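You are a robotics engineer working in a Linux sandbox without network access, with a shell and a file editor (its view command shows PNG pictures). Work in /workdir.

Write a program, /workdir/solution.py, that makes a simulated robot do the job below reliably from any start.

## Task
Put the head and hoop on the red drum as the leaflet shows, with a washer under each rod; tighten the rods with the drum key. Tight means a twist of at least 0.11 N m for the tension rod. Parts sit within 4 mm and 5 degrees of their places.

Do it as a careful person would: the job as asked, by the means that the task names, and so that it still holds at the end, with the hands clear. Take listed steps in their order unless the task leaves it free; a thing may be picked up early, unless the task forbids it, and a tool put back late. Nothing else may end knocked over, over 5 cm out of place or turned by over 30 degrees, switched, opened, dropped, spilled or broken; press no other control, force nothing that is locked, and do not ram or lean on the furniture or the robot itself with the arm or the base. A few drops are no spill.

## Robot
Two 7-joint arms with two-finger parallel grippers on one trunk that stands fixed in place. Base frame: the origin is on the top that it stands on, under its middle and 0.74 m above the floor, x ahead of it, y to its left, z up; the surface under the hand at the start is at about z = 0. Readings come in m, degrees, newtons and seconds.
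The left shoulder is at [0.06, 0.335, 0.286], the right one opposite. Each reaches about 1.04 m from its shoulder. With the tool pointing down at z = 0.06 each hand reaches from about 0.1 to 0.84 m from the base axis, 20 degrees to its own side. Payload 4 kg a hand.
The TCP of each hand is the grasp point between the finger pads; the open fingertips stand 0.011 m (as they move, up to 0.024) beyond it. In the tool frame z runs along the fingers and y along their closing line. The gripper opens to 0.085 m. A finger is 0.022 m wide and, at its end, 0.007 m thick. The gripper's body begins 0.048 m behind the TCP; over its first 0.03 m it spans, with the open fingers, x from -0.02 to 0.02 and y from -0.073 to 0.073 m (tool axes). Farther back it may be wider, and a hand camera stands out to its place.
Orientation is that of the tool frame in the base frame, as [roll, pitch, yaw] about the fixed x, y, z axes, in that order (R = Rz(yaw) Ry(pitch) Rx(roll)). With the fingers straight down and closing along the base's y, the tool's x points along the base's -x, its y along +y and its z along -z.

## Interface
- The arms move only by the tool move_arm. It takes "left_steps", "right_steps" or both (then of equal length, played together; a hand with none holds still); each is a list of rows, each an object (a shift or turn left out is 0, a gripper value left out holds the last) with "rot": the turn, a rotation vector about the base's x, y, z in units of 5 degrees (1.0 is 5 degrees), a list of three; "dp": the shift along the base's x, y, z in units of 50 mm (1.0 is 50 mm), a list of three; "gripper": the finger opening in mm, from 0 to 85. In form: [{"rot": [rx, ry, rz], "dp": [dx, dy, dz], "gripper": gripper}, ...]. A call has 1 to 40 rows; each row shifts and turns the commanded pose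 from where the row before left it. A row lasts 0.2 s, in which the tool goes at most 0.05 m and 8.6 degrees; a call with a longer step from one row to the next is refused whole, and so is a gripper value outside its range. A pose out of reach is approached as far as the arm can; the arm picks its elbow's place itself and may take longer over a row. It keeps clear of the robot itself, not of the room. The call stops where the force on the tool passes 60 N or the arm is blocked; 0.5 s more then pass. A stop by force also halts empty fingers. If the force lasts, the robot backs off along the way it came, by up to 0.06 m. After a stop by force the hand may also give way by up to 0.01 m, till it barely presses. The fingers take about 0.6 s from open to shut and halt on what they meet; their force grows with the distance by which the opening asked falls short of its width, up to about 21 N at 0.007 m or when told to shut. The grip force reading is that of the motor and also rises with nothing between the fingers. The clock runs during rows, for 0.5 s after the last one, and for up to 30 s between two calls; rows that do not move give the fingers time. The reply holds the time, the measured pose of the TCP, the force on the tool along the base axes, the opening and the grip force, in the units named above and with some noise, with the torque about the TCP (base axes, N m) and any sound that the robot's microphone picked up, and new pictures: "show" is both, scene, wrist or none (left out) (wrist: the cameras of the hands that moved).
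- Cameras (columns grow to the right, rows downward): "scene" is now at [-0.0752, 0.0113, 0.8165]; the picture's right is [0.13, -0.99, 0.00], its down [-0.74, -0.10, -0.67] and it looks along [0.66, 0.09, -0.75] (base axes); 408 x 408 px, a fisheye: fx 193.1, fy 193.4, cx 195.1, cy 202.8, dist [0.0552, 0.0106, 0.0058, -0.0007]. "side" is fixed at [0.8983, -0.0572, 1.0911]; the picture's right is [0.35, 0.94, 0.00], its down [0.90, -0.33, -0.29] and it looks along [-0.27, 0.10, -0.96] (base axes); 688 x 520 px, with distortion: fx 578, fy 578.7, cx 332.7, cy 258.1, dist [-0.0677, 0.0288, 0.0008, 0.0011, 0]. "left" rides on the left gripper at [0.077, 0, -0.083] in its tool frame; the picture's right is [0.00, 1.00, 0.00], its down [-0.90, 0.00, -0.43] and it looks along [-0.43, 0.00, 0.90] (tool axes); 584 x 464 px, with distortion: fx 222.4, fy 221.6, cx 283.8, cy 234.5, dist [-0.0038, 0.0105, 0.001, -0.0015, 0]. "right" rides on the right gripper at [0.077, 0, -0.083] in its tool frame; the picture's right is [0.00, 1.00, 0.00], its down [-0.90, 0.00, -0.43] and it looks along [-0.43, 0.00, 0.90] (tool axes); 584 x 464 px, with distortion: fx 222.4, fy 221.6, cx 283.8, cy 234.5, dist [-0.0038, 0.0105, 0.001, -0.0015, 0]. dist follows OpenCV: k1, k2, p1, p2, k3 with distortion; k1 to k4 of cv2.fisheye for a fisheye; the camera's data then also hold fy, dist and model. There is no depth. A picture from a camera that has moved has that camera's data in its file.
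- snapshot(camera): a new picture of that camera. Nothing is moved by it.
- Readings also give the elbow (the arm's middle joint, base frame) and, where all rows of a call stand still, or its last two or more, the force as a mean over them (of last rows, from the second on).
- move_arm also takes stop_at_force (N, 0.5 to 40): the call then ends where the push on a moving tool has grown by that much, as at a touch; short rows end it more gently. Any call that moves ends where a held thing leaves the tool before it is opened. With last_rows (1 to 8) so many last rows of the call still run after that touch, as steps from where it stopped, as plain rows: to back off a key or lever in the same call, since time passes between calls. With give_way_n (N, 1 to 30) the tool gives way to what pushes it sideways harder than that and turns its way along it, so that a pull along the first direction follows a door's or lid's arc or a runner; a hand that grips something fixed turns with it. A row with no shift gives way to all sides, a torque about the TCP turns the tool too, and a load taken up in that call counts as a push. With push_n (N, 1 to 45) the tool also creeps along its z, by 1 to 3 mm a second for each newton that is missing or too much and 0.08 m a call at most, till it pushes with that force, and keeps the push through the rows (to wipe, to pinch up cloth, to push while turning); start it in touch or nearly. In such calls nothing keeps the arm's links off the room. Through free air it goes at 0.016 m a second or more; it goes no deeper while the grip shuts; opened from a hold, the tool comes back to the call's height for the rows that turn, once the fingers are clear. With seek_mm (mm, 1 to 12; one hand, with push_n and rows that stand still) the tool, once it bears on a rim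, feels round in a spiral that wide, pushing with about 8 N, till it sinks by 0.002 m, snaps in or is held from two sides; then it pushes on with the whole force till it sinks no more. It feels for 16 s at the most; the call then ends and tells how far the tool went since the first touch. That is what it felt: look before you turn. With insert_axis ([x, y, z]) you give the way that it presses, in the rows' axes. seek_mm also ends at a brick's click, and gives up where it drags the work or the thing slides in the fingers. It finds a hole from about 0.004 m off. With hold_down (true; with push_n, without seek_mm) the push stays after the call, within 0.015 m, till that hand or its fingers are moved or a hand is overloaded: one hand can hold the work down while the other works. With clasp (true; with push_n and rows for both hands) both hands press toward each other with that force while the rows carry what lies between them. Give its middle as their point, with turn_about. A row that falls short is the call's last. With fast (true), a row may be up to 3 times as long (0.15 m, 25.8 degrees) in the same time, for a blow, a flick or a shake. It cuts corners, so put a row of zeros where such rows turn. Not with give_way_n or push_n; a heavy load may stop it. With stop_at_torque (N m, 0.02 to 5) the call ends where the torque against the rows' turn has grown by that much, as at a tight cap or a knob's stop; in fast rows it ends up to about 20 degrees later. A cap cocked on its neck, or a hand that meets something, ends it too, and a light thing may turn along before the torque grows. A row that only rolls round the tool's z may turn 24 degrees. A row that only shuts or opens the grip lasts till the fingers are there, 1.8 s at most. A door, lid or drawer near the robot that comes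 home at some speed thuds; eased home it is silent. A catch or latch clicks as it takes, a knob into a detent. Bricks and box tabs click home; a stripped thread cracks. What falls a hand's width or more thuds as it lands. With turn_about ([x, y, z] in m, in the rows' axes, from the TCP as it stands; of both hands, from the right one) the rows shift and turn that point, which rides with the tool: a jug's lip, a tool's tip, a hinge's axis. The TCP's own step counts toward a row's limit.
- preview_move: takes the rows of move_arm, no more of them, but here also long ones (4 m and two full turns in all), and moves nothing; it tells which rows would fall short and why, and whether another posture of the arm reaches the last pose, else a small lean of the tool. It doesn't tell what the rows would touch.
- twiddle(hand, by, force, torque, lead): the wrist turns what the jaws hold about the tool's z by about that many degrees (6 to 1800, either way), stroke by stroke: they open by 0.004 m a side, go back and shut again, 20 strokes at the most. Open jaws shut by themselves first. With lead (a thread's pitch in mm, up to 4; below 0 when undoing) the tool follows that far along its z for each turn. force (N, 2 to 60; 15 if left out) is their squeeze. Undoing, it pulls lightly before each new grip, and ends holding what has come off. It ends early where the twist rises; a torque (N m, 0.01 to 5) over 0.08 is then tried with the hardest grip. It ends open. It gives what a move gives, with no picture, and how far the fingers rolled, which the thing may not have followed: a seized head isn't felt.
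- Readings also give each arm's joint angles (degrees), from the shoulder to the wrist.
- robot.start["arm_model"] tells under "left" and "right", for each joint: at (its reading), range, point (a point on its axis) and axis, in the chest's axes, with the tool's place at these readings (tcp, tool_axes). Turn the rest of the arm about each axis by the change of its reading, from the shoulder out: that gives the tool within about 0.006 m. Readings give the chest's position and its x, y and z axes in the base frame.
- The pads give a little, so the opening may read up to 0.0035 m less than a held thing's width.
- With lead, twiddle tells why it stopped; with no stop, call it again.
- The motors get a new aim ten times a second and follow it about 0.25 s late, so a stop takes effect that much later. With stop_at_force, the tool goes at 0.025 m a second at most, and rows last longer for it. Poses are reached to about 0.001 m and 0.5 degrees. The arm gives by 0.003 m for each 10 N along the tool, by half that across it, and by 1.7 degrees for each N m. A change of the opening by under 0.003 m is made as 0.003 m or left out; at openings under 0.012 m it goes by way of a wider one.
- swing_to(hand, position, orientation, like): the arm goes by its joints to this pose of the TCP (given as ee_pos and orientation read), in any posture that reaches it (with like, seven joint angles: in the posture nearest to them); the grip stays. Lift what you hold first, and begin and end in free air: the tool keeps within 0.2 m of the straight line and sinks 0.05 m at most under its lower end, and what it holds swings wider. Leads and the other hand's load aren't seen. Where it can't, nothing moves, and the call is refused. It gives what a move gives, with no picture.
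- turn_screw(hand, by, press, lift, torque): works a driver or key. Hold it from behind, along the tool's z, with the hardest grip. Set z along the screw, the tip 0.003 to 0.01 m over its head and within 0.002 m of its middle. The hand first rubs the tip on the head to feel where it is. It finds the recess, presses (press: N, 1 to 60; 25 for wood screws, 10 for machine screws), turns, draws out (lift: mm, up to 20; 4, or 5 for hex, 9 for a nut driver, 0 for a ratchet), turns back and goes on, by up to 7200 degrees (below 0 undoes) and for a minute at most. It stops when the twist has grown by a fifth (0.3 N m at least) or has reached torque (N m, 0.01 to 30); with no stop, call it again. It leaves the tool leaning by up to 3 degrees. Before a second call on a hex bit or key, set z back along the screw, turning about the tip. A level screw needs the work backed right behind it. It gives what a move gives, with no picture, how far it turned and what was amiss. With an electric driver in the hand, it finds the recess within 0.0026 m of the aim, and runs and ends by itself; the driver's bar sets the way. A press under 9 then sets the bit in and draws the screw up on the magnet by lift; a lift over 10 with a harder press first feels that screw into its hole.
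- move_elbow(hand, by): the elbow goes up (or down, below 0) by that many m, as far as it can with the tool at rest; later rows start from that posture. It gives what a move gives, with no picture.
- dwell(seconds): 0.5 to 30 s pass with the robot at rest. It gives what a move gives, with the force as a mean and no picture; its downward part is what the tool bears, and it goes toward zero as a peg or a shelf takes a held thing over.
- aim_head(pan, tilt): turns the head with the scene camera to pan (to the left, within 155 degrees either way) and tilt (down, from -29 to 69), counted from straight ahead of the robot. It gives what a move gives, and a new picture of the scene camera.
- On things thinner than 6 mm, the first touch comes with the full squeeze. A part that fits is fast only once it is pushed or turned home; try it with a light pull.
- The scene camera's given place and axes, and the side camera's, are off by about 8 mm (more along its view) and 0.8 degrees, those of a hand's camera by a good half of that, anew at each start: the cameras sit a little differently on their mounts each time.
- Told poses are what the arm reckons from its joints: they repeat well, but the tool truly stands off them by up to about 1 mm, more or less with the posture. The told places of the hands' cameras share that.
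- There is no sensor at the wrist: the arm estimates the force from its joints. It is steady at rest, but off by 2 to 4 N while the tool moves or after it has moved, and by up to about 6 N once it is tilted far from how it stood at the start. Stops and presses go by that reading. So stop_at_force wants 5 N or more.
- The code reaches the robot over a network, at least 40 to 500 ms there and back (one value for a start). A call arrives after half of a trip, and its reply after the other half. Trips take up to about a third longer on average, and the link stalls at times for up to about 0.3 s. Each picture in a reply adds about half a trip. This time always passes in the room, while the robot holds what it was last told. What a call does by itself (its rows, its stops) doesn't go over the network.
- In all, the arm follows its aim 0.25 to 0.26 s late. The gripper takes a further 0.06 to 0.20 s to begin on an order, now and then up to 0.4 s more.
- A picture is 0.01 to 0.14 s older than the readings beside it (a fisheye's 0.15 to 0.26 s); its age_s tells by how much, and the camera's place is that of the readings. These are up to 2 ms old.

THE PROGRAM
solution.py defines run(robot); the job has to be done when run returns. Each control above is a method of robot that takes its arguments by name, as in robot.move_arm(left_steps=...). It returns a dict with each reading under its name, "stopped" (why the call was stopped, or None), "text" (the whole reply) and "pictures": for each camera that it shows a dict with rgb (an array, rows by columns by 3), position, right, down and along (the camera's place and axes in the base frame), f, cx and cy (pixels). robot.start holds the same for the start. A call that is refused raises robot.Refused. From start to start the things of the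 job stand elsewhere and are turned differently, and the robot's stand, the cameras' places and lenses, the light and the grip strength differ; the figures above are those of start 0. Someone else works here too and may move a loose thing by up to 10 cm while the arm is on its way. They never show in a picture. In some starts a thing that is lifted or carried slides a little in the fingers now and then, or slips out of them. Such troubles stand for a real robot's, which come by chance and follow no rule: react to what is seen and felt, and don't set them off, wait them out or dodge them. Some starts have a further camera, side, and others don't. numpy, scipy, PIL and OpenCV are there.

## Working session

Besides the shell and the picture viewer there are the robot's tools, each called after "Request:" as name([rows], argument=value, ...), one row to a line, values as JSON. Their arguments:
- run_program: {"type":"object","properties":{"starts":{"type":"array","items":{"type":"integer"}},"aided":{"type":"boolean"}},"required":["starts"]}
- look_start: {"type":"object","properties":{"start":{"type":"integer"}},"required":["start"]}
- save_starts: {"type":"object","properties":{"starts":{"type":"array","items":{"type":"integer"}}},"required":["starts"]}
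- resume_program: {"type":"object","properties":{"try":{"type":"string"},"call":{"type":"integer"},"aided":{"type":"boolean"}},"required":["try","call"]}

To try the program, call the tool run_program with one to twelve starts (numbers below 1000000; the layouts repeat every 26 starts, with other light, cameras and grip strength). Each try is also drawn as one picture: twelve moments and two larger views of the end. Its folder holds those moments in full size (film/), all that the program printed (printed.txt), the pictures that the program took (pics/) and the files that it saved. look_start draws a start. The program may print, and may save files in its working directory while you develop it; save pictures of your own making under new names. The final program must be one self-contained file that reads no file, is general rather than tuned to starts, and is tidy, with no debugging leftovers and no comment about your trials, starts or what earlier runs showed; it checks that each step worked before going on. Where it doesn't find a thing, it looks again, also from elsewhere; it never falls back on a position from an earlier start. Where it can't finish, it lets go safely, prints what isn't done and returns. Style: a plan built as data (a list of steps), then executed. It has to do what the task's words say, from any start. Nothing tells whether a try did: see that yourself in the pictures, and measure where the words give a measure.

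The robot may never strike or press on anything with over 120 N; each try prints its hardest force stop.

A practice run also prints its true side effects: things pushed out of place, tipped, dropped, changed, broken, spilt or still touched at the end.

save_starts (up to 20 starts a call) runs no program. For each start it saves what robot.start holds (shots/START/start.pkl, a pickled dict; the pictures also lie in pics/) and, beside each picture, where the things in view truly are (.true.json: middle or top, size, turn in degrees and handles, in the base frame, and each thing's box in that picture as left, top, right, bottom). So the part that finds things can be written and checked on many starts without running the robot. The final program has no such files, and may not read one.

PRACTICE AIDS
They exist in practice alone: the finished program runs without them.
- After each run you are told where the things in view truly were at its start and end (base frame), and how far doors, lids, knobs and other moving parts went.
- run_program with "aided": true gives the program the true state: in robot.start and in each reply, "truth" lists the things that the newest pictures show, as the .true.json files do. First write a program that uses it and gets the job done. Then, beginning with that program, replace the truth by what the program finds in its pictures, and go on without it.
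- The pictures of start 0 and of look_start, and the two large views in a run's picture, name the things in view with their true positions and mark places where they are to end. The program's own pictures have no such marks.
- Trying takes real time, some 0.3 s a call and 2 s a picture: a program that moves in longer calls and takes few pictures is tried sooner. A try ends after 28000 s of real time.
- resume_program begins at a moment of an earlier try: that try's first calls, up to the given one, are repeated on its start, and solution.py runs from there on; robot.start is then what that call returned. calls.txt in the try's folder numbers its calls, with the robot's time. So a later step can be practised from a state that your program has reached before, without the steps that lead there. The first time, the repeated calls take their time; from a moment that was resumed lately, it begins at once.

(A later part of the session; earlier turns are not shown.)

```bash
cd /workdir && ls && wc -l src/*.py && diff -r src_047 src
```

```text
M019.pkl
bundle.py
cal0.npy
cal1.py
cal2.py
crop.py
dev
dv.py
ed1.py
fin.py
final_047.py
hoops.pkl
id42.pkl
mk.sh
mont.py
out.txt
pics
prof.py
runs
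sheet.py
shots
show.sh
solution.py
src
src_040
src_043
src_047
start0
summ.sh
t1.py
t10.py
t11.py
t12.py
t13.py
t14.py
t15.py
t16.py
t2.py
t20.py
t21.py
t22.py
t23.py
t24.py
t25.py
t26.py
t27.py
t28.py
t29.py
t3.py
t30.py
t31.py
t32.py
t33.py
t34.py
t35.py
t36.py
t37.py
t38.py
t39.py
t4.py
t40.py
t41.py
t42.py
t43.py
t44.py
t45.py
t46.py
t47.py
t5.py
t50.py
t51.py
t52.py
t53.py
t6.py
t7.py
t8.py
t9.py
truth.py
unused.py
v
vis.py
  160 src/a_base.py
  157 src/b_view.py
  227 src/c_rig.py
  183 src/d_find.py
  169 src/e_job.py
  275 src/f_clasp.py
  309 src/g_small.py
  263 src/h_key.py
  272 src/i_lost.py
   30 src/y_plan.py
   68 src/z_run.py
 2113 total
diff -r src_047/c_rig.py src/c_rig.py
96c96
<         self.zero, self.limits = np.array(model["at"]), np.array(model["range"])[:, 1]
---
>         self.zero = np.array(model["at"])
156c156,157
<         height = height if norm(level(goal.at - start.at)) > 0.065 or abs(wrap(goal.side - start.side)) > 15 else min(height, max(start.at[2], goal.at[2]))
---
>         if norm(level(goal.at - start.at)) <= 0.065 and abs(wrap(goal.side - start.side)) <= 15:
>             height = min(height, max(start.at[2], goal.at[2]))
196a198,202
> 
>     def prod(self, goal, force, back):
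>         """Feel toward a pose and ease off at once, so that a tip does not rattle on what it meets."""
>         way = between(self.aim, goal, 0.002, 8.0) + [goal, goal.shifted(back)]
>         self.rig.play({self: way}, stop_at_force=force, last_rows=1)
diff -r src_047/g_small.py src/g_small.py
56,57c56,57
< def locate(views, shape, guess, reach=0.005, least=0.25):
<     """A small thing near a guess and at its height; None if it is not there."""
---
> def best_place(views, shape, guess, reach):
>     """Where near a guess, and at its height, a small thing's outline fits best; and the match."""
61c61,67
<     return Spot(guess.at + level(shift), guess.yaw) if match > least else None
---
>     return Spot(guess.at + level(shift), guess.yaw), match
> 
> 
> def locate(views, shape, guess, reach=0.005, least=0.25):
>     """A small thing near a guess; None if it is not there."""
>     found, match = best_place(views, shape, guess, reach)
>     return found if match > least else None
178a185,193
> def room_at_lug(job, hand, part, index):
>     foot = job.lug(index, EAR_SEAT if part is WASHER else EAR_SEAT + WASHER_TALL)
>     return room(job, hand, part, foot, job.station(index), drum=False)
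> 
> 
> def hand_for_lug(job, part, index):
>     return max(job.rig.hands, key=lambda hand: room_at_lug(job, hand, part, index))
> 
> 
207,210d221
<     place = job.lug(index, EAR_SEAT if part is WASHER else EAR_SEAT + WASHER_TALL)
< 
<     def at_lug(hand):
<         return room(job, hand, part, place, job.station(index), drum=False)
213c224
<         return (min(room(job, hand, part, home.at, side), at_lug(hand), 0.02)
---
>         return (min(room(job, hand, part, home.at, side), room_at_lug(job, hand, part, index), 0.02)
220,221c231,232
<     hand, fallen = max(job.rig.hands, key=at_lug), Spot(place if part is WASHER else level(place, LUG_TOP), job.station(index))
<     shape = washer_shape if part is WASHER else rod_shape
---
>     shape, z = (washer_shape, EAR_SEAT) if part is WASHER else (rod_shape, LUG_TOP)
>     hand, fallen = hand_for_lug(job, part, index), Spot(job.lug(index, z), job.station(index))
231a243,256
> def washer_sits(job, hand, index):
>     """Whether a washer is on its ear. A dark bare ear looks much like one, so in doubt the fingers feel for it."""
>     ear = Spot(job.lug(index, EAR_SEAT), job.station(index))
>     pose = Pose(ear.at + 0.052 * UP + 0.02 * heading(ear.yaw), tool_axes(ear.yaw, WASHER.lean, ear.yaw + 180))
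>     views = [job.alone(hand).look_from(pose, CRUISE, 0.04)]
>     (washer, covered), (_, bare) = (best_place(views, shape, ear, 0.006) for shape in (washer_on_ear, bare_ear))
>     if covered < max(bare - 0.02, 0.40):
>         if seize(job, hand, WASHER, washer.at, ear.yaw) is None:
>             return False
>         let_go(job)
>     job.washers[index] = washer
>     return True
> 
> 
240,246c265,266
<     for out, up in ((0.02, 0.052), (-0.04, 0.06)):
<         pose = Pose(seat + up * UP + out * heading(side), tool_axes(side, WASHER.lean, side + 180))
<         washer = locate([grasp.hand.look_from(pose, CRUISE, 0.04)], washer_shape, ear, 0.004)
<         if washer is not None:
<             job.washers[index] = washer
<             return
<     raise Trouble("a washer does not sit on its ear")
---
>     if not washer_sits(job, grasp.hand, index):
>         raise Trouble("a washer does not sit on its ear")
254c274
<     hand.feel(hand.aim.shifted((grasp.foot[2] - ROD_SEAT + 0.002) * along), 8.0)
---
>     hand.prod(hand.aim.shifted((grasp.foot[2] - ROD_SEAT + 0.002) * along), 8.0, -0.002 * along)
276a297,303
>     """Put a rod in, after seeing to it that its washer is still there."""
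>     if job.held is None:
>         bare = not washer_sits(job, hand_for_lug(job, ROD, index), index)
>     else:
>         bare = job.held.part is WASHER
>     if bare:
>         put_washer(job, index)
diff -r src_047/i_lost.py src/i_lost.py
52c52,53
<                Rest(whole_rod, ROD_LONG, (125, 0, 0), 0.019, 0.007, [Grip((0, 0.040), 0, 2 * SHAFT, slant) for slant in (0, 25, -25)], False)],
---
>                Rest(whole_rod, ROD_LONG, (125, 0, 0), 0.019, 0.007,
>                     [Grip((0, 0.040), 0, 2 * SHAFT, slant) for slant in (0, 25, -25)], False)],
211c212,213
<         ease = min(np.maximum(job.gaps(hull), inside_hoop if loose.floor == SKIN else -1).min(), hand.spare_reach(tool.shifted(0.03 * UP)), 0.006)
---
>         gap = np.maximum(job.gaps(hull), inside_hoop if loose.floor == SKIN else -1).min()
>         ease = min(gap, hand.spare_reach(tool.shifted(0.03 * UP)), 0.006)
```

```bash
cd /workdir && cat src/a_base.py src/c_rig.py
```

```text
"""Assemble the red drum: head, hoop, four washers, four rods, then tighten with the key.

Lengths are in metres and angles in degrees, in the robot's base frame. Everything is
found with the two hand cameras, by fitting outlines of the parts to the pictures.
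"""
from dataclasses import dataclass
from itertools import product

import cv2
import numpy as np
from scipy.ndimage import gaussian_filter1d
from scipy.optimize import least_squares, minimize
from scipy.spatial.transform import Rotation

UP = np.array([0.0, 0.0, 1.0])

# The robot.
CAMERA_AT, CAMERA_PITCH = np.array([0.077, 0.0, -0.083]), 25.5
FINGER_HALF, WIDE_OPEN = 0.011, 0.085
WRIST, REACH, FOLDED, WRIST_END = 0.309, 0.729, 0.25, 170.0
CRUISE, USUAL_POSTURE = 0.21, [-35, 20, -30, 80, 10, 80, 0]

# Shapes of the parts. A (radius, height) pair is a circular edge, measured from the part's foot.
SHELL_RIM = ((0.1000, 0.0965), (0.0918, 0.0965))
SHELL_RADIUS, SHELL_TOP = 0.100, 0.100
LUG_CIRCLE, LUG_TOP, LUG_RADIUS, LUG_MOUTH = 0.122, 0.063, 0.0082, 0.0038
HEAD_RING, HEAD_LINE, HEAD_TALL, HEAD_RADIUS = 0.0327, 0.0013, 0.0175, 0.1085
STAND_RADIUS, HEAD_ON_STAND, HEAD_SEAT, HOOP_SEAT, HOOP_LOOSE = 0.050, 0.060, 0.084, 0.083, 0.0847
HOOP_LIP, CAUGHT_LIFT, CAUGHT_TILT = (0.1092, 0.0283), 0.005, 2.8
HOOP_INNER_TOP, HOOP_INNER_FOOT = (0.1040, 0.0262), (0.1040, 0.0080)
EAR_TOP, EAR_HOLE, EAR_ROUND = 0.0110, 0.0050, 0.0100
LEAFLET_FACE = np.array([(0.0, -0.21, 0.0), (0.0, 0.21, 0.0), (-0.135, 0.21, 0.265), (-0.135, -0.21, 0.265)])
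RACK_TOP, RACK_HALF, RACK_ENDS, RACK_PITCH, KEY_SLOT = 0.030, 0.018, (-0.02, 0.34), 0.038, 0.315
WASHER_RADIUS, WASHER_TALL, WASHER_BORE = 0.0071, 0.008, 0.0030
ROD_LONG, ROD_SQUARE, ROD_COLLAR, ROD_SEAT, ROD_PITCH = 0.060, 0.0051, (0.00545, 0.051), 0.060, 0.00106
KEY_TALL, KEY_WING, KEY_SOCKET = 0.040, (0.046, 0.007, 0.015), 0.008
EAR_SEAT, SKIN = HOOP_SEAT + EAR_TOP, HEAD_SEAT + HEAD_TALL


class Trouble(Exception):
    """A step did not come out as it should."""


# ---------------------------------------------------------------- geometry

def heading(angle):
    """Level unit vector(s) at this angle from the base's x."""
    a = np.radians(angle)
    return np.stack([np.cos(a), np.sin(a), np.zeros_like(a)], -1)


def bearing(vector):
    return float(np.degrees(np.arctan2(vector[1], vector[0])))


def wrap(angle, period=360.0):
    return (angle + period / 2) % period - period / 2


def norm(vector):
    return float(np.linalg.norm(vector))


def level(point, z=0.0):
    return np.array([point[0], point[1], z])


def turn(rotvec):
    return Rotation.from_rotvec(rotvec, degrees=True).as_matrix()


def rotvec(matrix):
    return Rotation.from_matrix(matrix).as_rotvec(degrees=True)


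def tool_axes(camera_side, lean=0.0, toward=0.0):
    """Fingers down, the camera on the side `camera_side`, the wrist leaning `toward` a heading."""
    return turn(lean * heading(toward + 90)) @ turn(camera_side * UP) @ np.diag([1.0, -1.0, -1.0])


def side_and_lean(axes):
    """The camera's side and the lean (a level rotation vector) of tool axes."""
    across = np.cross(-UP, axes[:, 2])
    lean = across / max(norm(across), 1e-9) * np.degrees(np.arctan2(norm(across), -axes[2, 2]))
    return bearing(turn(-lean) @ axes[:, 0]), lean


@dataclass
class Pose:
    """Place and axes of a tool."""
    at: np.ndarray
    axes: np.ndarray

    @property
    def side(self):
        return side_and_lean(self.axes)[0]

    def shifted(self, shift):
        return Pose(self.at + shift, self.axes)

    def turned(self, angle, about):
        spin = turn(angle * UP)
        return Pose(about + spin @ (self.at - about), spin @ self.axes)

    def point(self, in_tool):
        return self.at + np.asarray(in_tool) @ self.axes.T


def pose_with(in_tool, at, axes):
    """The pose that brings a point of the tool to a place."""
    return Pose(np.asarray(at, float) - axes @ in_tool, axes)


def viewpoint(eye, side, pitch=0.0):
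    """The camera at `eye`, looking down, or by `pitch` back toward its fingers."""
    return pose_with(CAMERA_AT, eye, tool_axes(side, pitch - CAMERA_PITCH, side))


def fingertip(opening):
    """How far the fingertips stand beyond the TCP at this opening."""
    return 0.011 + 0.95 * (np.sqrt(0.05715 ** 2 - (opening / 2 - 0.0049) ** 2) - 0.043)


# An outline is an array of rows (x, y, z, tx, ty, tz): points on edges, with their tangents.

def arc(radius, z, count=90, start=0.0, end=360.0, centre=(0.0, 0.0)):
    angles = start + (end - start) * (np.arange(count) + 0.5) / count
    return np.hstack([level(centre, z) + radius * heading(angles), heading(angles + 90)])


def segment(a, b, count=8):
    a, b = np.array(a, float), np.array(b, float)
    points = a + np.outer((np.arange(count) + 0.5) / count, b - a)
    return np.hstack([points, np.tile((b - a) / norm(b - a), (count, 1))])


def post(eye, radius, low, high):
    """The edges of an upright cylinder, as seen from `eye`."""
    toward = bearing(eye)
    sides = [segment(foot + low * UP, foot + high * UP, int((high - low) / 0.0015))
             for foot in radius * heading(toward + np.array([90, -90]))]
    return np.vstack([arc(radius, high, 28), arc(radius, low, 14, toward - 90, toward + 90), *sides])


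def block(eye, size, top, rounding):
    """The silhouette of an upright box with rounded edges, as seen from `eye`."""
    half, centre, edges = np.diag(np.array(size) / 2 - rounding), (top - size[2] / 2) * UP, []
    for k, s, t in product(range(3), (1, -1), (1, -1)):
        along, a, b = half[k], s * half[k - 1], t * half[k - 2]
        sight = eye - centre - a - b
        if (sight @ a) * (sight @ b) < 0:
            out = np.cross(along, sight)
            middle = centre + a + b + rounding * out / norm(out) * np.sign(out @ (a + b))
            edges.append(segment(middle - along, middle + along, 5 + int(size[k] / 0.004)))
    return np.vstack(edges)


def placed(outline, origin, yaw=0.0, tilt=(0.0, 0.0)):
    axes = turn([tilt[0], tilt[1], 0.0]) @ turn(yaw * UP)
    return np.hstack([outline[:, :3] @ axes.T + origin, outline[:, 3:] @ axes.T])


# ---------------------------------------------------------------- room and arms

def gripper_points(opening):
    """Points on the hull of a gripper and its camera, in the tool's axes."""
    half, tip = opening / 2, fingertip(opening)
    knuckle = 0.0635 + 0.225 * half
    profile = [(0.011, half, tip), (0.011, half + 0.007, tip), (0.011, half, tip - 0.012),
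               (0.011, half + 0.008, tip - 0.012), (0.011, half, tip - 0.024), (0.0135, half + 0.012, tip - 0.024),
               (0.0135, half + 0.018, tip - 0.038), (0.0195, half + 0.004, tip - 0.042),
               (0.0195, half + 0.004, tip - 0.056), (0.0195, half / 2 + 0.04, -0.042),
               (0.02, 0.0, -0.048), (0.02, 0.015, -0.048), (0.02, 0.03, -0.048), (0.02, knuckle, -0.06),
               (0.038, 0.0, -0.078), (0.032, 0.03, -0.078), (0.02, knuckle, -0.078),
               (0.045, 0.0, -0.14), (0.032, 0.032, -0.14)]
    hull = [(x * s, y * side, z) for x, y, z in profile for s in (1, 0, -1) for side in (1, -1)]
    camera = [(x, y, z) for x, z in ((0.058, -0.09), (0.096, -0.072), (0.107, -0.095)) for y in (-0.022, 0, 0.022)]
    return np.array(hull + camera)


def from_post(points, centre, radius, top):
    """Distance of points from an upright cylinder; below 0 inside it."""
    out, up = np.linalg.norm(points[..., :2] - centre[:2], axis=-1) - radius, points[..., 2] - top
    return np.hypot(np.maximum(out, 0), np.maximum(up, 0)) + np.minimum(np.maximum(out, up), 0)


def from_box(points, centre, edges):
    """Distance of points from a box with these three edges; below 0 inside it."""
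    sizes = np.linalg.norm(edges, axis=1)
    beyond = abs((points - centre) @ edges.T) / sizes - sizes / 2
    return np.linalg.norm(np.maximum(beyond, 0), axis=-1) + np.minimum(beyond.max(-1), 0)


def between(start, end, step, step_turn, extra_turn=0.0):
    """Poses from `start` to `end`; the turn about the vertical may go the long way round."""
    (side0, lean0), (side1, lean1) = side_and_lean(start.axes), side_and_lean(end.axes)
    swing = wrap(side1 - side0) + extra_turn
    count = int(np.ceil(max(norm(end.at - start.at) / step, np.hypot(swing, 1.3 * norm(lean1 - lean0)) / step_turn, 1)))
    return [Pose(start.at + (end.at - start.at) * u, turn(lean0 + (lean1 - lean0) * u) @ tool_axes(side0 + swing * u))
            for u in np.arange(1, count + 1) / count]


def row(shift=(0.0, 0.0, 0.0), spin=(0.0, 0.0, 0.0)):
    return {"dp": [float(x) / 0.05 for x in shift], "rot": [float(x) / 5 for x in spin]}


class Rig:
    """The robot, with its newest readings."""

    def __init__(self, robot):
        self.robot, self.readings = robot, robot.start
        self.left, self.right = self.hands = [Hand(self, name) for name in ("left", "right")]

    def call(self, control, **arguments):
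        try:
            self.readings = getattr(self.robot, control)(**arguments)
        except self.robot.Refused as refusal:
            raise Trouble(f"the robot refused a move ({refusal})") from refusal
        for hand in self.hands:
            hand.check_aim()
        if "left the tool" in (self.readings["stopped"] or ""):
            raise Trouble("a part slipped from the fingers")
        return self.readings["stopped"]

    def play(self, paths, opening=None, **options):
        """Take each hand through its poses, in step; tell why it stopped early, if it did."""
        count = max(map(len, paths.values()))
        for first in range(0, count, 40):
            steps = {}
            for hand, poses in paths.items():
                poses = [hand.aim] + (poses + poses[-1:] * count)[first:min(first + 40, count)]
                if norm(poses[1].at - poses[0].at) > 0.049:
                    raise Trouble(f"the {hand.name} hand fell behind on its way")
                rows = [row(b.at - a.at, rotvec(b.axes @ a.axes.T)) for a, b in zip(poses, poses[1:])]
                if opening is not None:
                    rows[0]["gripper"] = 1000 * min(opening, WIDE_OPEN)
                steps[hand.name + "_steps"], hand.aim = rows, poses[-1]
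            stopped = self.call("move_arm", **steps, **options)
            if stopped:
                for hand in paths:
                    hand.aim = hand.pose
                return stopped
        return None

    def move(self, goals, step=0.04, opening=None, **options):
        paths = {hand: between(hand.aim, goal, step, 8.0) for hand, goal in goals.items()}
        return self.play(paths, opening, **options)


class Hand:
    """One arm with its gripper and camera."""

    def __init__(self, rig, name):
        self.rig, self.name, self.outward = rig, name, 1 if name == "left" else -1
        model, chest = rig.readings["arm_model"][name], np.array(rig.readings["chest position"])
        self.zero = np.array(model["at"])
        self.pivots, self.hinges = np.array(model["point"]) + chest, np.array(model["axis"])
        self.hinges /= np.linalg.norm(self.hinges, axis=1, keepdims=True)
        self.home = Pose(np.array(model["tcp"]) + chest, Rotation.from_matrix(np.array(model["tool_axes"]).T).as_matrix())
        self.shoulder = self.pivots[1]
        self.mount, self.braced = np.zeros(6), False
        self.aim = self.pose

    def read(self, what):
        return np.array(self.rig.readings[f"{self.name}_{what}"], float)

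    @property
    def pose(self):
        return Pose(self.read("ee_pos"), Rotation.from_euler("xyz", self.read("orientation"), degrees=True).as_matrix())

    @property
    def opening(self):
        return float(self.read("grip_width"))

    @property
    def wrist(self):
        """The last joint's angle, counted so that it grows as the tool rolls clockwise."""
        return self.outward * float(self.read("joint angles")[6])

    def check_aim(self):
        """Rows count from the commanded pose, which the robot resets where the arm fell short of it."""
        pose = self.pose
        if norm(pose.at - self.aim.at) > (0.015 if self.braced else 0.005) or norm(rotvec(pose.axes @ self.aim.axes.T)) > 2.5:
            self.aim = pose

    def spare_reach(self, pose):
        return REACH - norm(pose.at - WRIST * pose.axes[:, 2] - self.shoulder)

    def within_reach(self, pose):
        """The pose, drawn level toward the shoulder as far as needed."""
        wrist = pose.at - WRIST * pose.axes[:, 2] - self.shoulder
        excess = norm(wrist[:2]) - np.sqrt(max(REACH ** 2 - wrist[2] ** 2, 0.0))
        return pose.shifted(-max(excess, 0.0) * heading(bearing(wrist)))

    def wrist_angles(self, poses):
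        """The last joint's angle at each pose of a path, foreseen from the arm's model."""
        q, angles = self.read("joint angles"), []
        for pose in poses:
            for _ in range(3):
                spin, shift, pivots, hinges = np.eye(3), np.zeros(3), [], []
                for pivot, hinge, joint in zip(self.pivots, self.hinges, turn(self.hinges * (q - self.zero)[:, None])):
                    pivots.append(spin @ pivot + shift)
                    hinges.append(spin @ hinge)
                    shift, spin = shift + spin @ (pivot - joint @ pivot), spin @ joint
                at, hinges = spin @ self.home.at + shift, np.array(hinges)
                error = np.r_[pose.at - at, 0.3 * np.radians(rotvec(pose.axes @ (spin @ self.home.axes).T))]
                jacobian = np.vstack([np.cross(hinges, at - pivots).T, 0.3 * hinges.T])
                q = q + np.degrees(jacobian.T @ np.linalg.solve(jacobian @ jacobian.T + 1e-4 * np.eye(6), error))
                q[3] = max(q[3], 3.0)
            angles.append(q[6])
        return np.array(angles)

    def route(self, goal, height=0.0, then=()):
        """Up to `height`, across, and down to the goal, turning the way that the wrist allows."""
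        start = self.aim
        if norm(level(goal.at - start.at)) <= 0.065 and abs(wrap(goal.side - start.side)) <= 15:
            height = min(height, max(start.at[2], goal.at[2]))
        rise, over = (pose.shifted(max(height - pose.at[2], 0.0) * UP) for pose in (start, goal))
        up = between(start, rise, 0.03, 8.0) + [rise] if rise.at[2] > start.at[2] + 0.001 else []
        down = [over] + between(over, goal, 0.025, 8.0) if over.at[2] > goal.at[2] + 0.001 else []
        ways = [[self.within_reach(pose) for pose in up + between(rise, over, 0.04, 8.0, extra) + down]
                for extra in (0.0, 360.0, -360.0) if abs(wrap(goal.side - start.side) + extra) < 365]
        return min(ways, key=lambda way: len(way) + 10 * max(abs(self.wrist_angles(way + list(then))).max(), 176))

    def travel(self, goal, height=0.0, opening=None, then=()):
        way = self.route(goal, height, then)
        stopped = self.rig.play({self: way + way[-1:] * 2}, opening)
        if stopped:
            raise Trouble(f"the {self.name} hand was stopped on its way ({stopped})")
        if norm(self.pose.at - way[-1].at) > 0.02:
            raise Trouble(f"the {self.name} hand did not get there")
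        self.rebase()

    def rebase(self):
        """In free air, count the next rows from where the tool really is."""
        if norm(self.pose.at - self.aim.at) > 0.0012:
            self.aim = Pose(self.pose.at, self.aim.axes)

    def move(self, goal, step=0.04, opening=None, **options):
        return self.rig.move({self: goal}, step, opening, **options)

    def rise(self, by, step=0.01, **options):
        return self.move(self.within_reach(self.aim.shifted(by * UP)), step, **options)

    def settle(self, goal, tip, within=0.0005):
        """Bring a point of the tool to its place by the readings; a small hop each time frees the joints."""
        for _ in range(3):
            error = goal.point(tip) - self.pose.point(tip)
            if norm(error[:2]) < within and abs(error[2]) < 0.001:
                break
            aim = Pose(self.aim.at + (error if norm(error) > 0.002 else 0.6 * error), goal.axes)
            hop = aim.shifted(0.002 * UP)
            self.rig.play({self: between(self.aim, hop, 0.01, 4.0) + [hop, aim]})

    def feel(self, goal, force=6.0, step=0.002):
        """Go gently toward a pose; tell whether something was touched."""
        return bool(self.move(goal, step, stop_at_force=force))

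    def prod(self, goal, force, back):
        """Feel toward a pose and ease off at once, so that a tip does not rattle on what it meets."""
        way = between(self.aim, goal, 0.002, 8.0) + [goal, goal.shifted(back)]
        self.rig.play({self: way}, stop_at_force=force, last_rows=1)

    def grip(self, opening):
        self.rig.play({self: [self.aim]}, opening)
        return self.opening

    def look(self):
        picture = self.rig.robot.snapshot(camera=self.name)["pictures"][self.name]
        return View(picture, self.pose, self.opening, self.mount)

    def look_from(self, pose, height=CRUISE, opening=None):
        self.travel(pose, height, opening)
        return self.look()

    def park(self):
        goal = Pose(np.array([0.45, 0.42 * self.outward, 0.28]), tool_axes(0.0))
        if norm(self.aim.at - goal.at) > 0.01:
            self.travel(goal, CRUISE)

    def unwind(self):
        """Swing an arm whose shoulder is turned far round into the usual posture."""
        if abs(self.read("joint angles")[0]) > 90:
            goal = Pose(np.array([0.50, 0.42 * self.outward, 0.38]), tool_axes(0.0))
            self.travel(goal, goal.at[2])
            self.rig.call("swing_to", hand=self.name, position=goal.at.tolist(), orientation=[180, 0, 0], like=USUAL_POSTURE)
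            self.aim = self.pose
```

```bash
cd /workdir && cat src/g_small.py src/y_plan.py src/z_run.py
```

```text
# ---------------------------------------------------------------- washers and rods
# A shape gives a part's outline, about the middle of its foot, as seen from an eye in the part's axes.

EAR_EDGE = np.vstack([arc(0.0107, -0.003, 20, -58, 58),
                      *(segment((0.006, 0.0089 * s, -0.003), (-0.007, 0.0184 * s, -0.003), 10) for s in (1, -1))])
WASHER_TRIES = [(ahead, 0.0, 0.0) for ahead in (0.0, 0.002, -0.002, 0.004, -0.004)]
WASHER_PLAY = 0.0015  # how far a rod can stand off the middle of an ear's hole


def washer_shape(eye):
    return np.vstack([post(eye, WASHER_RADIUS, 0.0, WASHER_TALL), arc(WASHER_BORE, WASHER_TALL - 0.001, 14)])


def rod_shape(eye):
    corners = ROD_SQUARE / np.sqrt(2) * heading(np.arange(45, 406, 90)) + ROD_LONG * UP
    return np.vstack([arc(*ROD_COLLAR, 28), *(segment(a, b, 4) for a, b in zip(corners, corners[1:]))])


def key_shape(eye):
    return block(eye, KEY_WING, KEY_TALL, 0.003)


def bare_ear(eye):
    return np.vstack([EAR_EDGE, arc(0.0040, -0.0015, 20)])


def washer_on_ear(eye):
    return np.vstack([EAR_EDGE, washer_shape(eye)])


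def racked_rod(eye):
    edges = [segment((x, -0.025, RACK_TOP), (x, 0.025, RACK_TOP), 14) for x in (-RACK_HALF, RACK_HALF)]
    holes = [arc(0.0033, RACK_TOP, 12, centre=(0.0, y)) for y in (-RACK_PITCH, 0.0, RACK_PITCH)]
    return np.vstack([rod_shape(eye), *edges, *holes])


def rack_end(eye):
    """The top of the rack, about the foot of the key's peg."""
    end = RACK_ENDS[1] - KEY_SLOT
    return np.vstack([*(segment((x, -0.04, 0.0), (x, end, 0.0), 20) for x in (-RACK_HALF, RACK_HALF)),
                      segment((-RACK_HALF, end, 0.0), (RACK_HALF, end, 0.0), 24)])


def racked_key(eye):
    return np.vstack([key_shape(eye), rack_end(eye)])


def over_ear(shape, spot, station):
    """The shape of a part that stands at a lug, with the washer and the ear below its head."""
    below = placed(np.vstack([EAR_EDGE, arc(WASHER_RADIUS, WASHER_TALL, 28)]), (EAR_SEAT - spot.at[2]) * UP, station - spot.yaw)
    return lambda eye: np.vstack([shape(eye), below])


def best_place(views, shape, guess, reach):
    """Where near a guess, and at its height, a small thing's outline fits best; and the match."""
    outlines = {view: guess.put(shape(turn(-guess.yaw * UP) @ (view.eye - guess.at))) for view in views}
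    shift, = search(views, outlines[views[0]], grid((0.0, 0.0), reach, 0.0005), 1.0)
    shift, match = fit(views, lambda values, view: placed(outlines[view], level(values)), shift[:2], (0.0005, 0.0005), (0.7,))
    return Spot(guess.at + level(shift), guess.yaw), match


def locate(views, shape, guess, reach=0.005, least=0.25):
    """A small thing near a guess; None if it is not there."""
    found, match = best_place(views, shape, guess, reach)
    return found if match > least else None


@dataclass
class Part:
    """A kind of small part, and how the fingers take it."""
    name: str
    racked: object  # its shape in the rack
    slots: tuple  # its places along the rack
    foot: float  # the height of its foot there
    grip: float  # the height of the fingertips over its foot
    inset: float  # how far from the middle of the pads it is held
    lean: float
    opening: float
    width: float

    def pose(self, foot, side):
        tip = np.array([-self.inset, 0.0, fingertip(self.width)])
        return pose_with(tip, foot + self.grip * UP, tool_axes(side, self.lean, side + 180))

    def home(self, job, index=0):
        return Spot(level(job.slot(self.slots[index]), self.foot), job.rack.yaw)


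WASHER = Part("washer", washer_shape, tuple(RACK_PITCH * np.arange(4)), RACK_TOP, 0.0025, 0.0045, 10.0, 0.026, 0.0142)
ROD = Part("rod", racked_rod, tuple(RACK_PITCH * np.arange(4, 8)), 0.0, 0.0523, 0.003, 10.0, 0.020, 0.0053)
KEY = Part("key", racked_key, (KEY_SLOT,), RACK_TOP, 0.027, 0.0, 0.0, 0.024, 0.007)


@dataclass
class Rod:
    """A rod in its lug: its foot, the heading of its head's flats, and how far it has been turned in."""
    at: np.ndarray
    yaw: float
    turned: float = 0.0

    @property
    def socket(self):
        """Where the key's foot is when it is on this rod."""
        return self.at + (ROD_LONG - KEY_SOCKET) * UP


class Grasp:
    """A small part between the fingers of a hand."""

    def __init__(self, hand, part, foot):
        self.hand, self.part = hand, part
        self.tip = (foot - hand.pose.at) @ hand.pose.axes * (1, 0, 1)

    def pose(self, foot, side):
        return pose_with(self.tip, foot, self.part.pose(foot, side).axes)

    @property
    def foot(self):
        return self.hand.pose.point(self.tip)

    def holds(self):
        return -0.002 < self.hand.opening - self.part.width < 0.003

    def check(self):
        if not self.holds():
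            raise Trouble(f"the {self.part.name} is no longer in the fingers")

    def survey(self, job, foot, side):
        """Two views of what lies below, with the part's foot carried to a place."""
        views = [job.alone(self.hand).look_from(self.pose(foot - inward * heading(side), side)) for inward in (0.022, 0.0)]
        self.check()
        return views

    def aim_at(self, foot, side):
        self.hand.settle(self.pose(foot, side), self.tip)

    def lower(self, z, force=6.0):
        """Straight down until the part's foot is at this height or touches; give its height."""
        self.hand.feel(self.hand.aim.shifted((z - self.foot[2]) * UP), force)
        self.check()
        return self.foot[2]

    def insert(self, mouth, side, least, most, force, tries):
        """Sink the part's foot in at a mouth; where it meets the edge, lift it and try a little beside."""
        for ahead, aside, twist in tries:
            self.aim_at(mouth + turn(side * UP) @ (ahead, aside, 0.007), side + twist)
            if self.lower(mouth[2] - most, force) < mouth[2] - least:
                return
            self.hand.rise(0.007)
        raise Trouble(f"the {self.part.name} did not go in")

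    def firm(self):
        """Whether the part holds the hand still against a slight sway to either side."""
        hand, rest, places = self.hand, self.hand.aim, []
        across = rest.axes[:, 1]
        for sway in (0.002, -0.002):
            hand.rig.play({hand: [rest.shifted(sway * across)] * 3})
            places.append(hand.pose.at @ across)
        hand.move(rest)
        return places[0] - places[1] < 0.0007

    def regrip(self, foot):
        """Open on the standing part, and shut again with the tool's axis over its foot."""
        hand = self.hand
        hand.grip(self.part.opening)
        hand.rise(0.003)
        pose = self.part.pose(foot, hand.pose.side)
        hand.aim = hand.pose
        hand.move(pose)
        hand.grip(0.0)
        self.tip = (foot - hand.pose.at) @ hand.pose.axes * (1, 0, 1)
        self.check()


def room(job, hand, part, foot, side, drum=True):
    """How much clearance and reach a hand has to spare when it holds a part at a place."""
    pose = part.pose(foot, side)
    body = gripper_points(part.opening)
    gap = job.gaps(pose.point(body[body[:, 2] < -0.01]), drum).min()
    return min(gap, hand.spare_reach(pose.shifted(0.03 * UP)))


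def room_at_lug(job, hand, part, index):
    foot = job.lug(index, EAR_SEAT if part is WASHER else EAR_SEAT + WASHER_TALL)
    return room(job, hand, part, foot, job.station(index), drum=False)


def hand_for_lug(job, part, index):
    return max(job.rig.hands, key=lambda hand: room_at_lug(job, hand, part, index))


def seize(job, hand, part, foot, side):
    """Come down on a standing part and shut the fingers on it; None if they don't get it."""
    pose = part.pose(foot, side)
    if norm(level(pose.at - hand.aim.at)) > 0.01:
        hand.travel(pose.shifted(0.022 * UP), CRUISE, part.opening)
    hand.settle(pose.shifted(0.008 * UP), (foot - pose.at) @ pose.axes)
    hand.feel(hand.aim.shifted((pose.at[2] - hand.pose.at[2]) * UP))
    hand.grip(0.0)
    if (grasp := Grasp(hand, part, foot)).holds():
        job.held = grasp
    else:
        hand.grip(part.opening)
        hand.rise(0.022)
    return job.held


def take(job, hand, part, shape, guess, side):
    """Look and feel for a part that should stand at a place, and take hold of it; None if it is not there."""
    hover = part.pose(guess.at + 0.022 * UP, side)
    found = locate([hand.look_from(hover, CRUISE, part.opening)], shape, guess, 0.0035)
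    if found is None:
        found = locate([hand.look_from(hover.shifted(0.015 * UP - 0.05 * heading(side)), 0.0)], shape, guess, 0.008, 0.3)
    return seize(job, hand, part, (found or guess).at, side)


def fetch(job, part, index):
    """A part from the rack, else from its lug or wherever it has fallen, in the hand that has the most room."""
    home = part.home(job, index)

    def ease(hand, side):
        return (min(room(job, hand, part, home.at, side), room_at_lug(job, hand, part, index), 0.02)
                - 0.00002 * abs(side) + 0.01 * hand.spare_reach(part.pose(home.at, side)))
    hand, side = max(product(job.rig.hands, home.yaw + np.array([0, 90, -90])), key=lambda pair: ease(*pair))
    if grasp := take(job, job.alone(hand), part, part.racked, home, side):
        hand.rise(RACK_TOP + 0.014 - part.foot, 0.006)
        grasp.check()
        return grasp
    shape, z = (washer_shape, EAR_SEAT) if part is WASHER else (rod_shape, LUG_TOP)
    hand, fallen = hand_for_lug(job, part, index), Spot(job.lug(index, z), job.station(index))
    return take(job, job.alone(hand), part, shape, fallen, fallen.yaw) or retrieve(job, part, hand)


def let_go(job, rise=0.03):
    hand = job.held.hand
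    hand.grip(job.held.part.width + 0.011)
    job.held = None
    hand.rise(rise)


def washer_sits(job, hand, index):
    """Whether a washer is on its ear. A dark bare ear looks much like one, so in doubt the fingers feel for it."""
    ear = Spot(job.lug(index, EAR_SEAT), job.station(index))
    pose = Pose(ear.at + 0.052 * UP + 0.02 * heading(ear.yaw), tool_axes(ear.yaw, WASHER.lean, ear.yaw + 180))
    views = [job.alone(hand).look_from(pose, CRUISE, 0.04)]
    (washer, covered), (_, bare) = (best_place(views, shape, ear, 0.006) for shape in (washer_on_ear, bare_ear))
    if covered < max(bare - 0.02, 0.40):
        if seize(job, hand, WASHER, washer.at, ear.yaw) is None:
            return False
        let_go(job)
    job.washers[index] = washer
    return True


def put_washer(job, index):
    side, seat, grasp = job.station(index), job.lug(index, EAR_SEAT), job.held or fetch(job, WASHER, index)
    ear = locate(grasp.survey(job, seat + 0.035 * UP, side), bare_ear, Spot(seat, side), 0.006, 0.22)
    if ear is None:
        raise Trouble("an ear of the hoop was not found")
    grasp.aim_at(ear.at + 0.009 * UP, side)
    grasp.lower(EAR_SEAT + 0.0005)
    let_go(job)
    if not washer_sits(job, grasp.hand, index):
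        raise Trouble("a washer does not sit on its ear")


def thread_rod(grasp, axis, side, swing):
    """Push a rod down along an axis, its tip swung a little off it; tell whether the lug's thread took it."""
    hand, along = grasp.hand, (swing - ROD.grip * UP) / norm(swing - ROD.grip * UP)
    axes = turn(np.degrees(np.cross(-UP, along))) @ ROD.pose(axis, side).axes
    hand.settle(pose_with(grasp.tip, level(axis + swing, LUG_TOP + 0.006), axes), grasp.tip)
    hand.prod(hand.aim.shifted((grasp.foot[2] - ROD_SEAT + 0.002) * along), 8.0, -0.002 * along)
    grasp.check()
    return grasp.firm() or grasp.firm()


def feed_rod(job, grasp, index):
    """Pass a rod down through its washer until the lug's thread takes it."""
    side, washer = job.station(index), job.washers[index]
    washer = locate(grasp.survey(job, washer.at + (WASHER_TALL + 0.025) * UP, side), washer_on_ear, washer, 0.004, 0.17)
    if washer is None:
        raise Trouble("a washer was not found on its ear")
    grasp.insert(washer.at + WASHER_TALL * UP, side, 0.008, 0.030, 6.0, WASHER_TRIES)
    toward = level(job.lug(index) - washer.at)
    axis = washer.at + toward * min(0.55, WASHER_PLAY / norm(toward))
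    for swing in [np.zeros(3), *0.0025 * heading(bearing(toward) + np.array([0, 72, -72, 144, -144]))]:
        if thread_rod(grasp, axis, side, swing):
            return
        grasp.hand.rise(LUG_TOP + 0.005 - grasp.foot[2], 0.004)
    grasp.aim_at(level(washer.at, LUG_TOP + 0.008), side)
    raise Trouble("a rod does not go into its lug")


def put_rod(job, index):
    """Put a rod in, after seeing to it that its washer is still there."""
    if job.held is None:
        bare = not washer_sits(job, hand_for_lug(job, ROD, index), index)
    else:
        bare = job.held.part is WASHER
    if bare:
        put_washer(job, index)
    grasp = job.held or fetch(job, ROD, index)
    if norm(grasp.foot - job.lug(index, LUG_TOP)) > 0.01 or not grasp.firm():
        feed_rod(job, grasp, index)
    by_corners = grasp.hand.opening > ROD.width + 0.0015
    job.rods[index] = Rod(level(grasp.foot, ROD_SEAT), job.station(index) + 45 * by_corners)
    let_go(job)


# ---------------------------------------------------------------- the plan

def unwind_arms(job):
    for hand in job.rig.hands:
        hand.unwind()


def clear_hands(job):
    for hand in job.rig.hands:
        hand.park()


TRIES, CROSSWISE = 4, (3, 1, 0, 2)
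PLAN = [
    ("ready the arms", unwind_arms),
    ("find the head", locate_head),
    ("measure the right camera", measure_right_camera),
    ("find the leaflet and the rack", locate_furnishings),
    ("put the head on the shell", fit_head),
    ("measure the left camera", measure_left_camera),
    ("put the hoop on the head", fit_hoop_on),
    *((f"put washer {k + 1} on its ear", put_washer, k) for k in range(4)),
    *((f"put rod {k + 1} into its lug", put_rod, k) for k in range(4)),
    *((f"run rod {k + 1} down", run_down, k) for k in range(4)),
    *((f"tighten rod {k + 1}", tighten, k) for k in CROSSWISE),
    ("put the key back", return_key),
    ("move the hands clear", clear_hands),
]


def free_hands(job):
    """Put down what is clasped, leave the key on its rod, and lift the hands into free air."""
    if job.clasp is not None:
        job.clasp.put_back()
    for hand in job.rig.hands:
        hand.braced, hand.aim = False, hand.pose
    if job.held is not None and (job.key_on is not None or not job.held.holds()):
        (leave_key if job.held.part is KEY else let_go)(job)
    if job.pinch is not None and not job.pinch.holds():
        job.pinch = None
    for hand in job.rig.hands:
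        if hand.opening < 0.023 and all(load is None or load.hand is not hand for load in (job.held, job.pinch)):
            hand.grip(0.024)
    job.rig.move({hand: hand.within_reach(hand.aim.shifted(max(CRUISE - hand.aim.at[2], 0.0) * UP)) for hand in job.rig.hands}, 0.01)
    if job.pinch is not None:
        job.pinch.lay_on_head()


def recover(job):
    """After trouble: free the hands, and see where the drum is and how its hoop lies."""
    free_hands(job)
    unwind_arms(job)
    if len(job.drum_shape) > 1:
        hand = job.left if job.held is not None and job.held.hand is job.right else job.right
        locate_drum(job, job.alone(hand))
        if job.lug_top == EAR_SEAT and len(job.rods) < 4:
            seat_hoop(job, hand, inspect_hoop(job, hand))


def lay_down(job):
    """Set a held small part down on the table, beside the drum."""
    if job.held is not None:
        hand = job.alone(job.held.hand)
        hand.travel(job.held.pose(level(job.drum.at, 0.03) + 0.19 * heading(90 * hand.outward), 0.0), CRUISE)
        job.held.lower(0.0)
        let_go(job)


def attempt(job, name, action, *arguments):
    """Do one step of the plan, trying again after trouble; tell whether it is done."""
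    for retry in range(TRIES):
        try:
            if retry:
                recover(job)
            action(job, *arguments)
            return True
        except Trouble as trouble:
            print(f"{name}: {trouble}")
    return False


def give_up(job, steps):
    for action in (free_hands, lay_down, clear_hands):
        try:
            action(job)
        except Trouble as trouble:
            print(f"while letting go: {trouble}")
    print("Not done: " + "; ".join(name for name, *_ in steps))


def run(robot):
    job = Job(robot)
    for number, step in enumerate(PLAN):
        if not attempt(job, *step):
            return give_up(job, PLAN[number:])
    print("The drum is assembled.")
```

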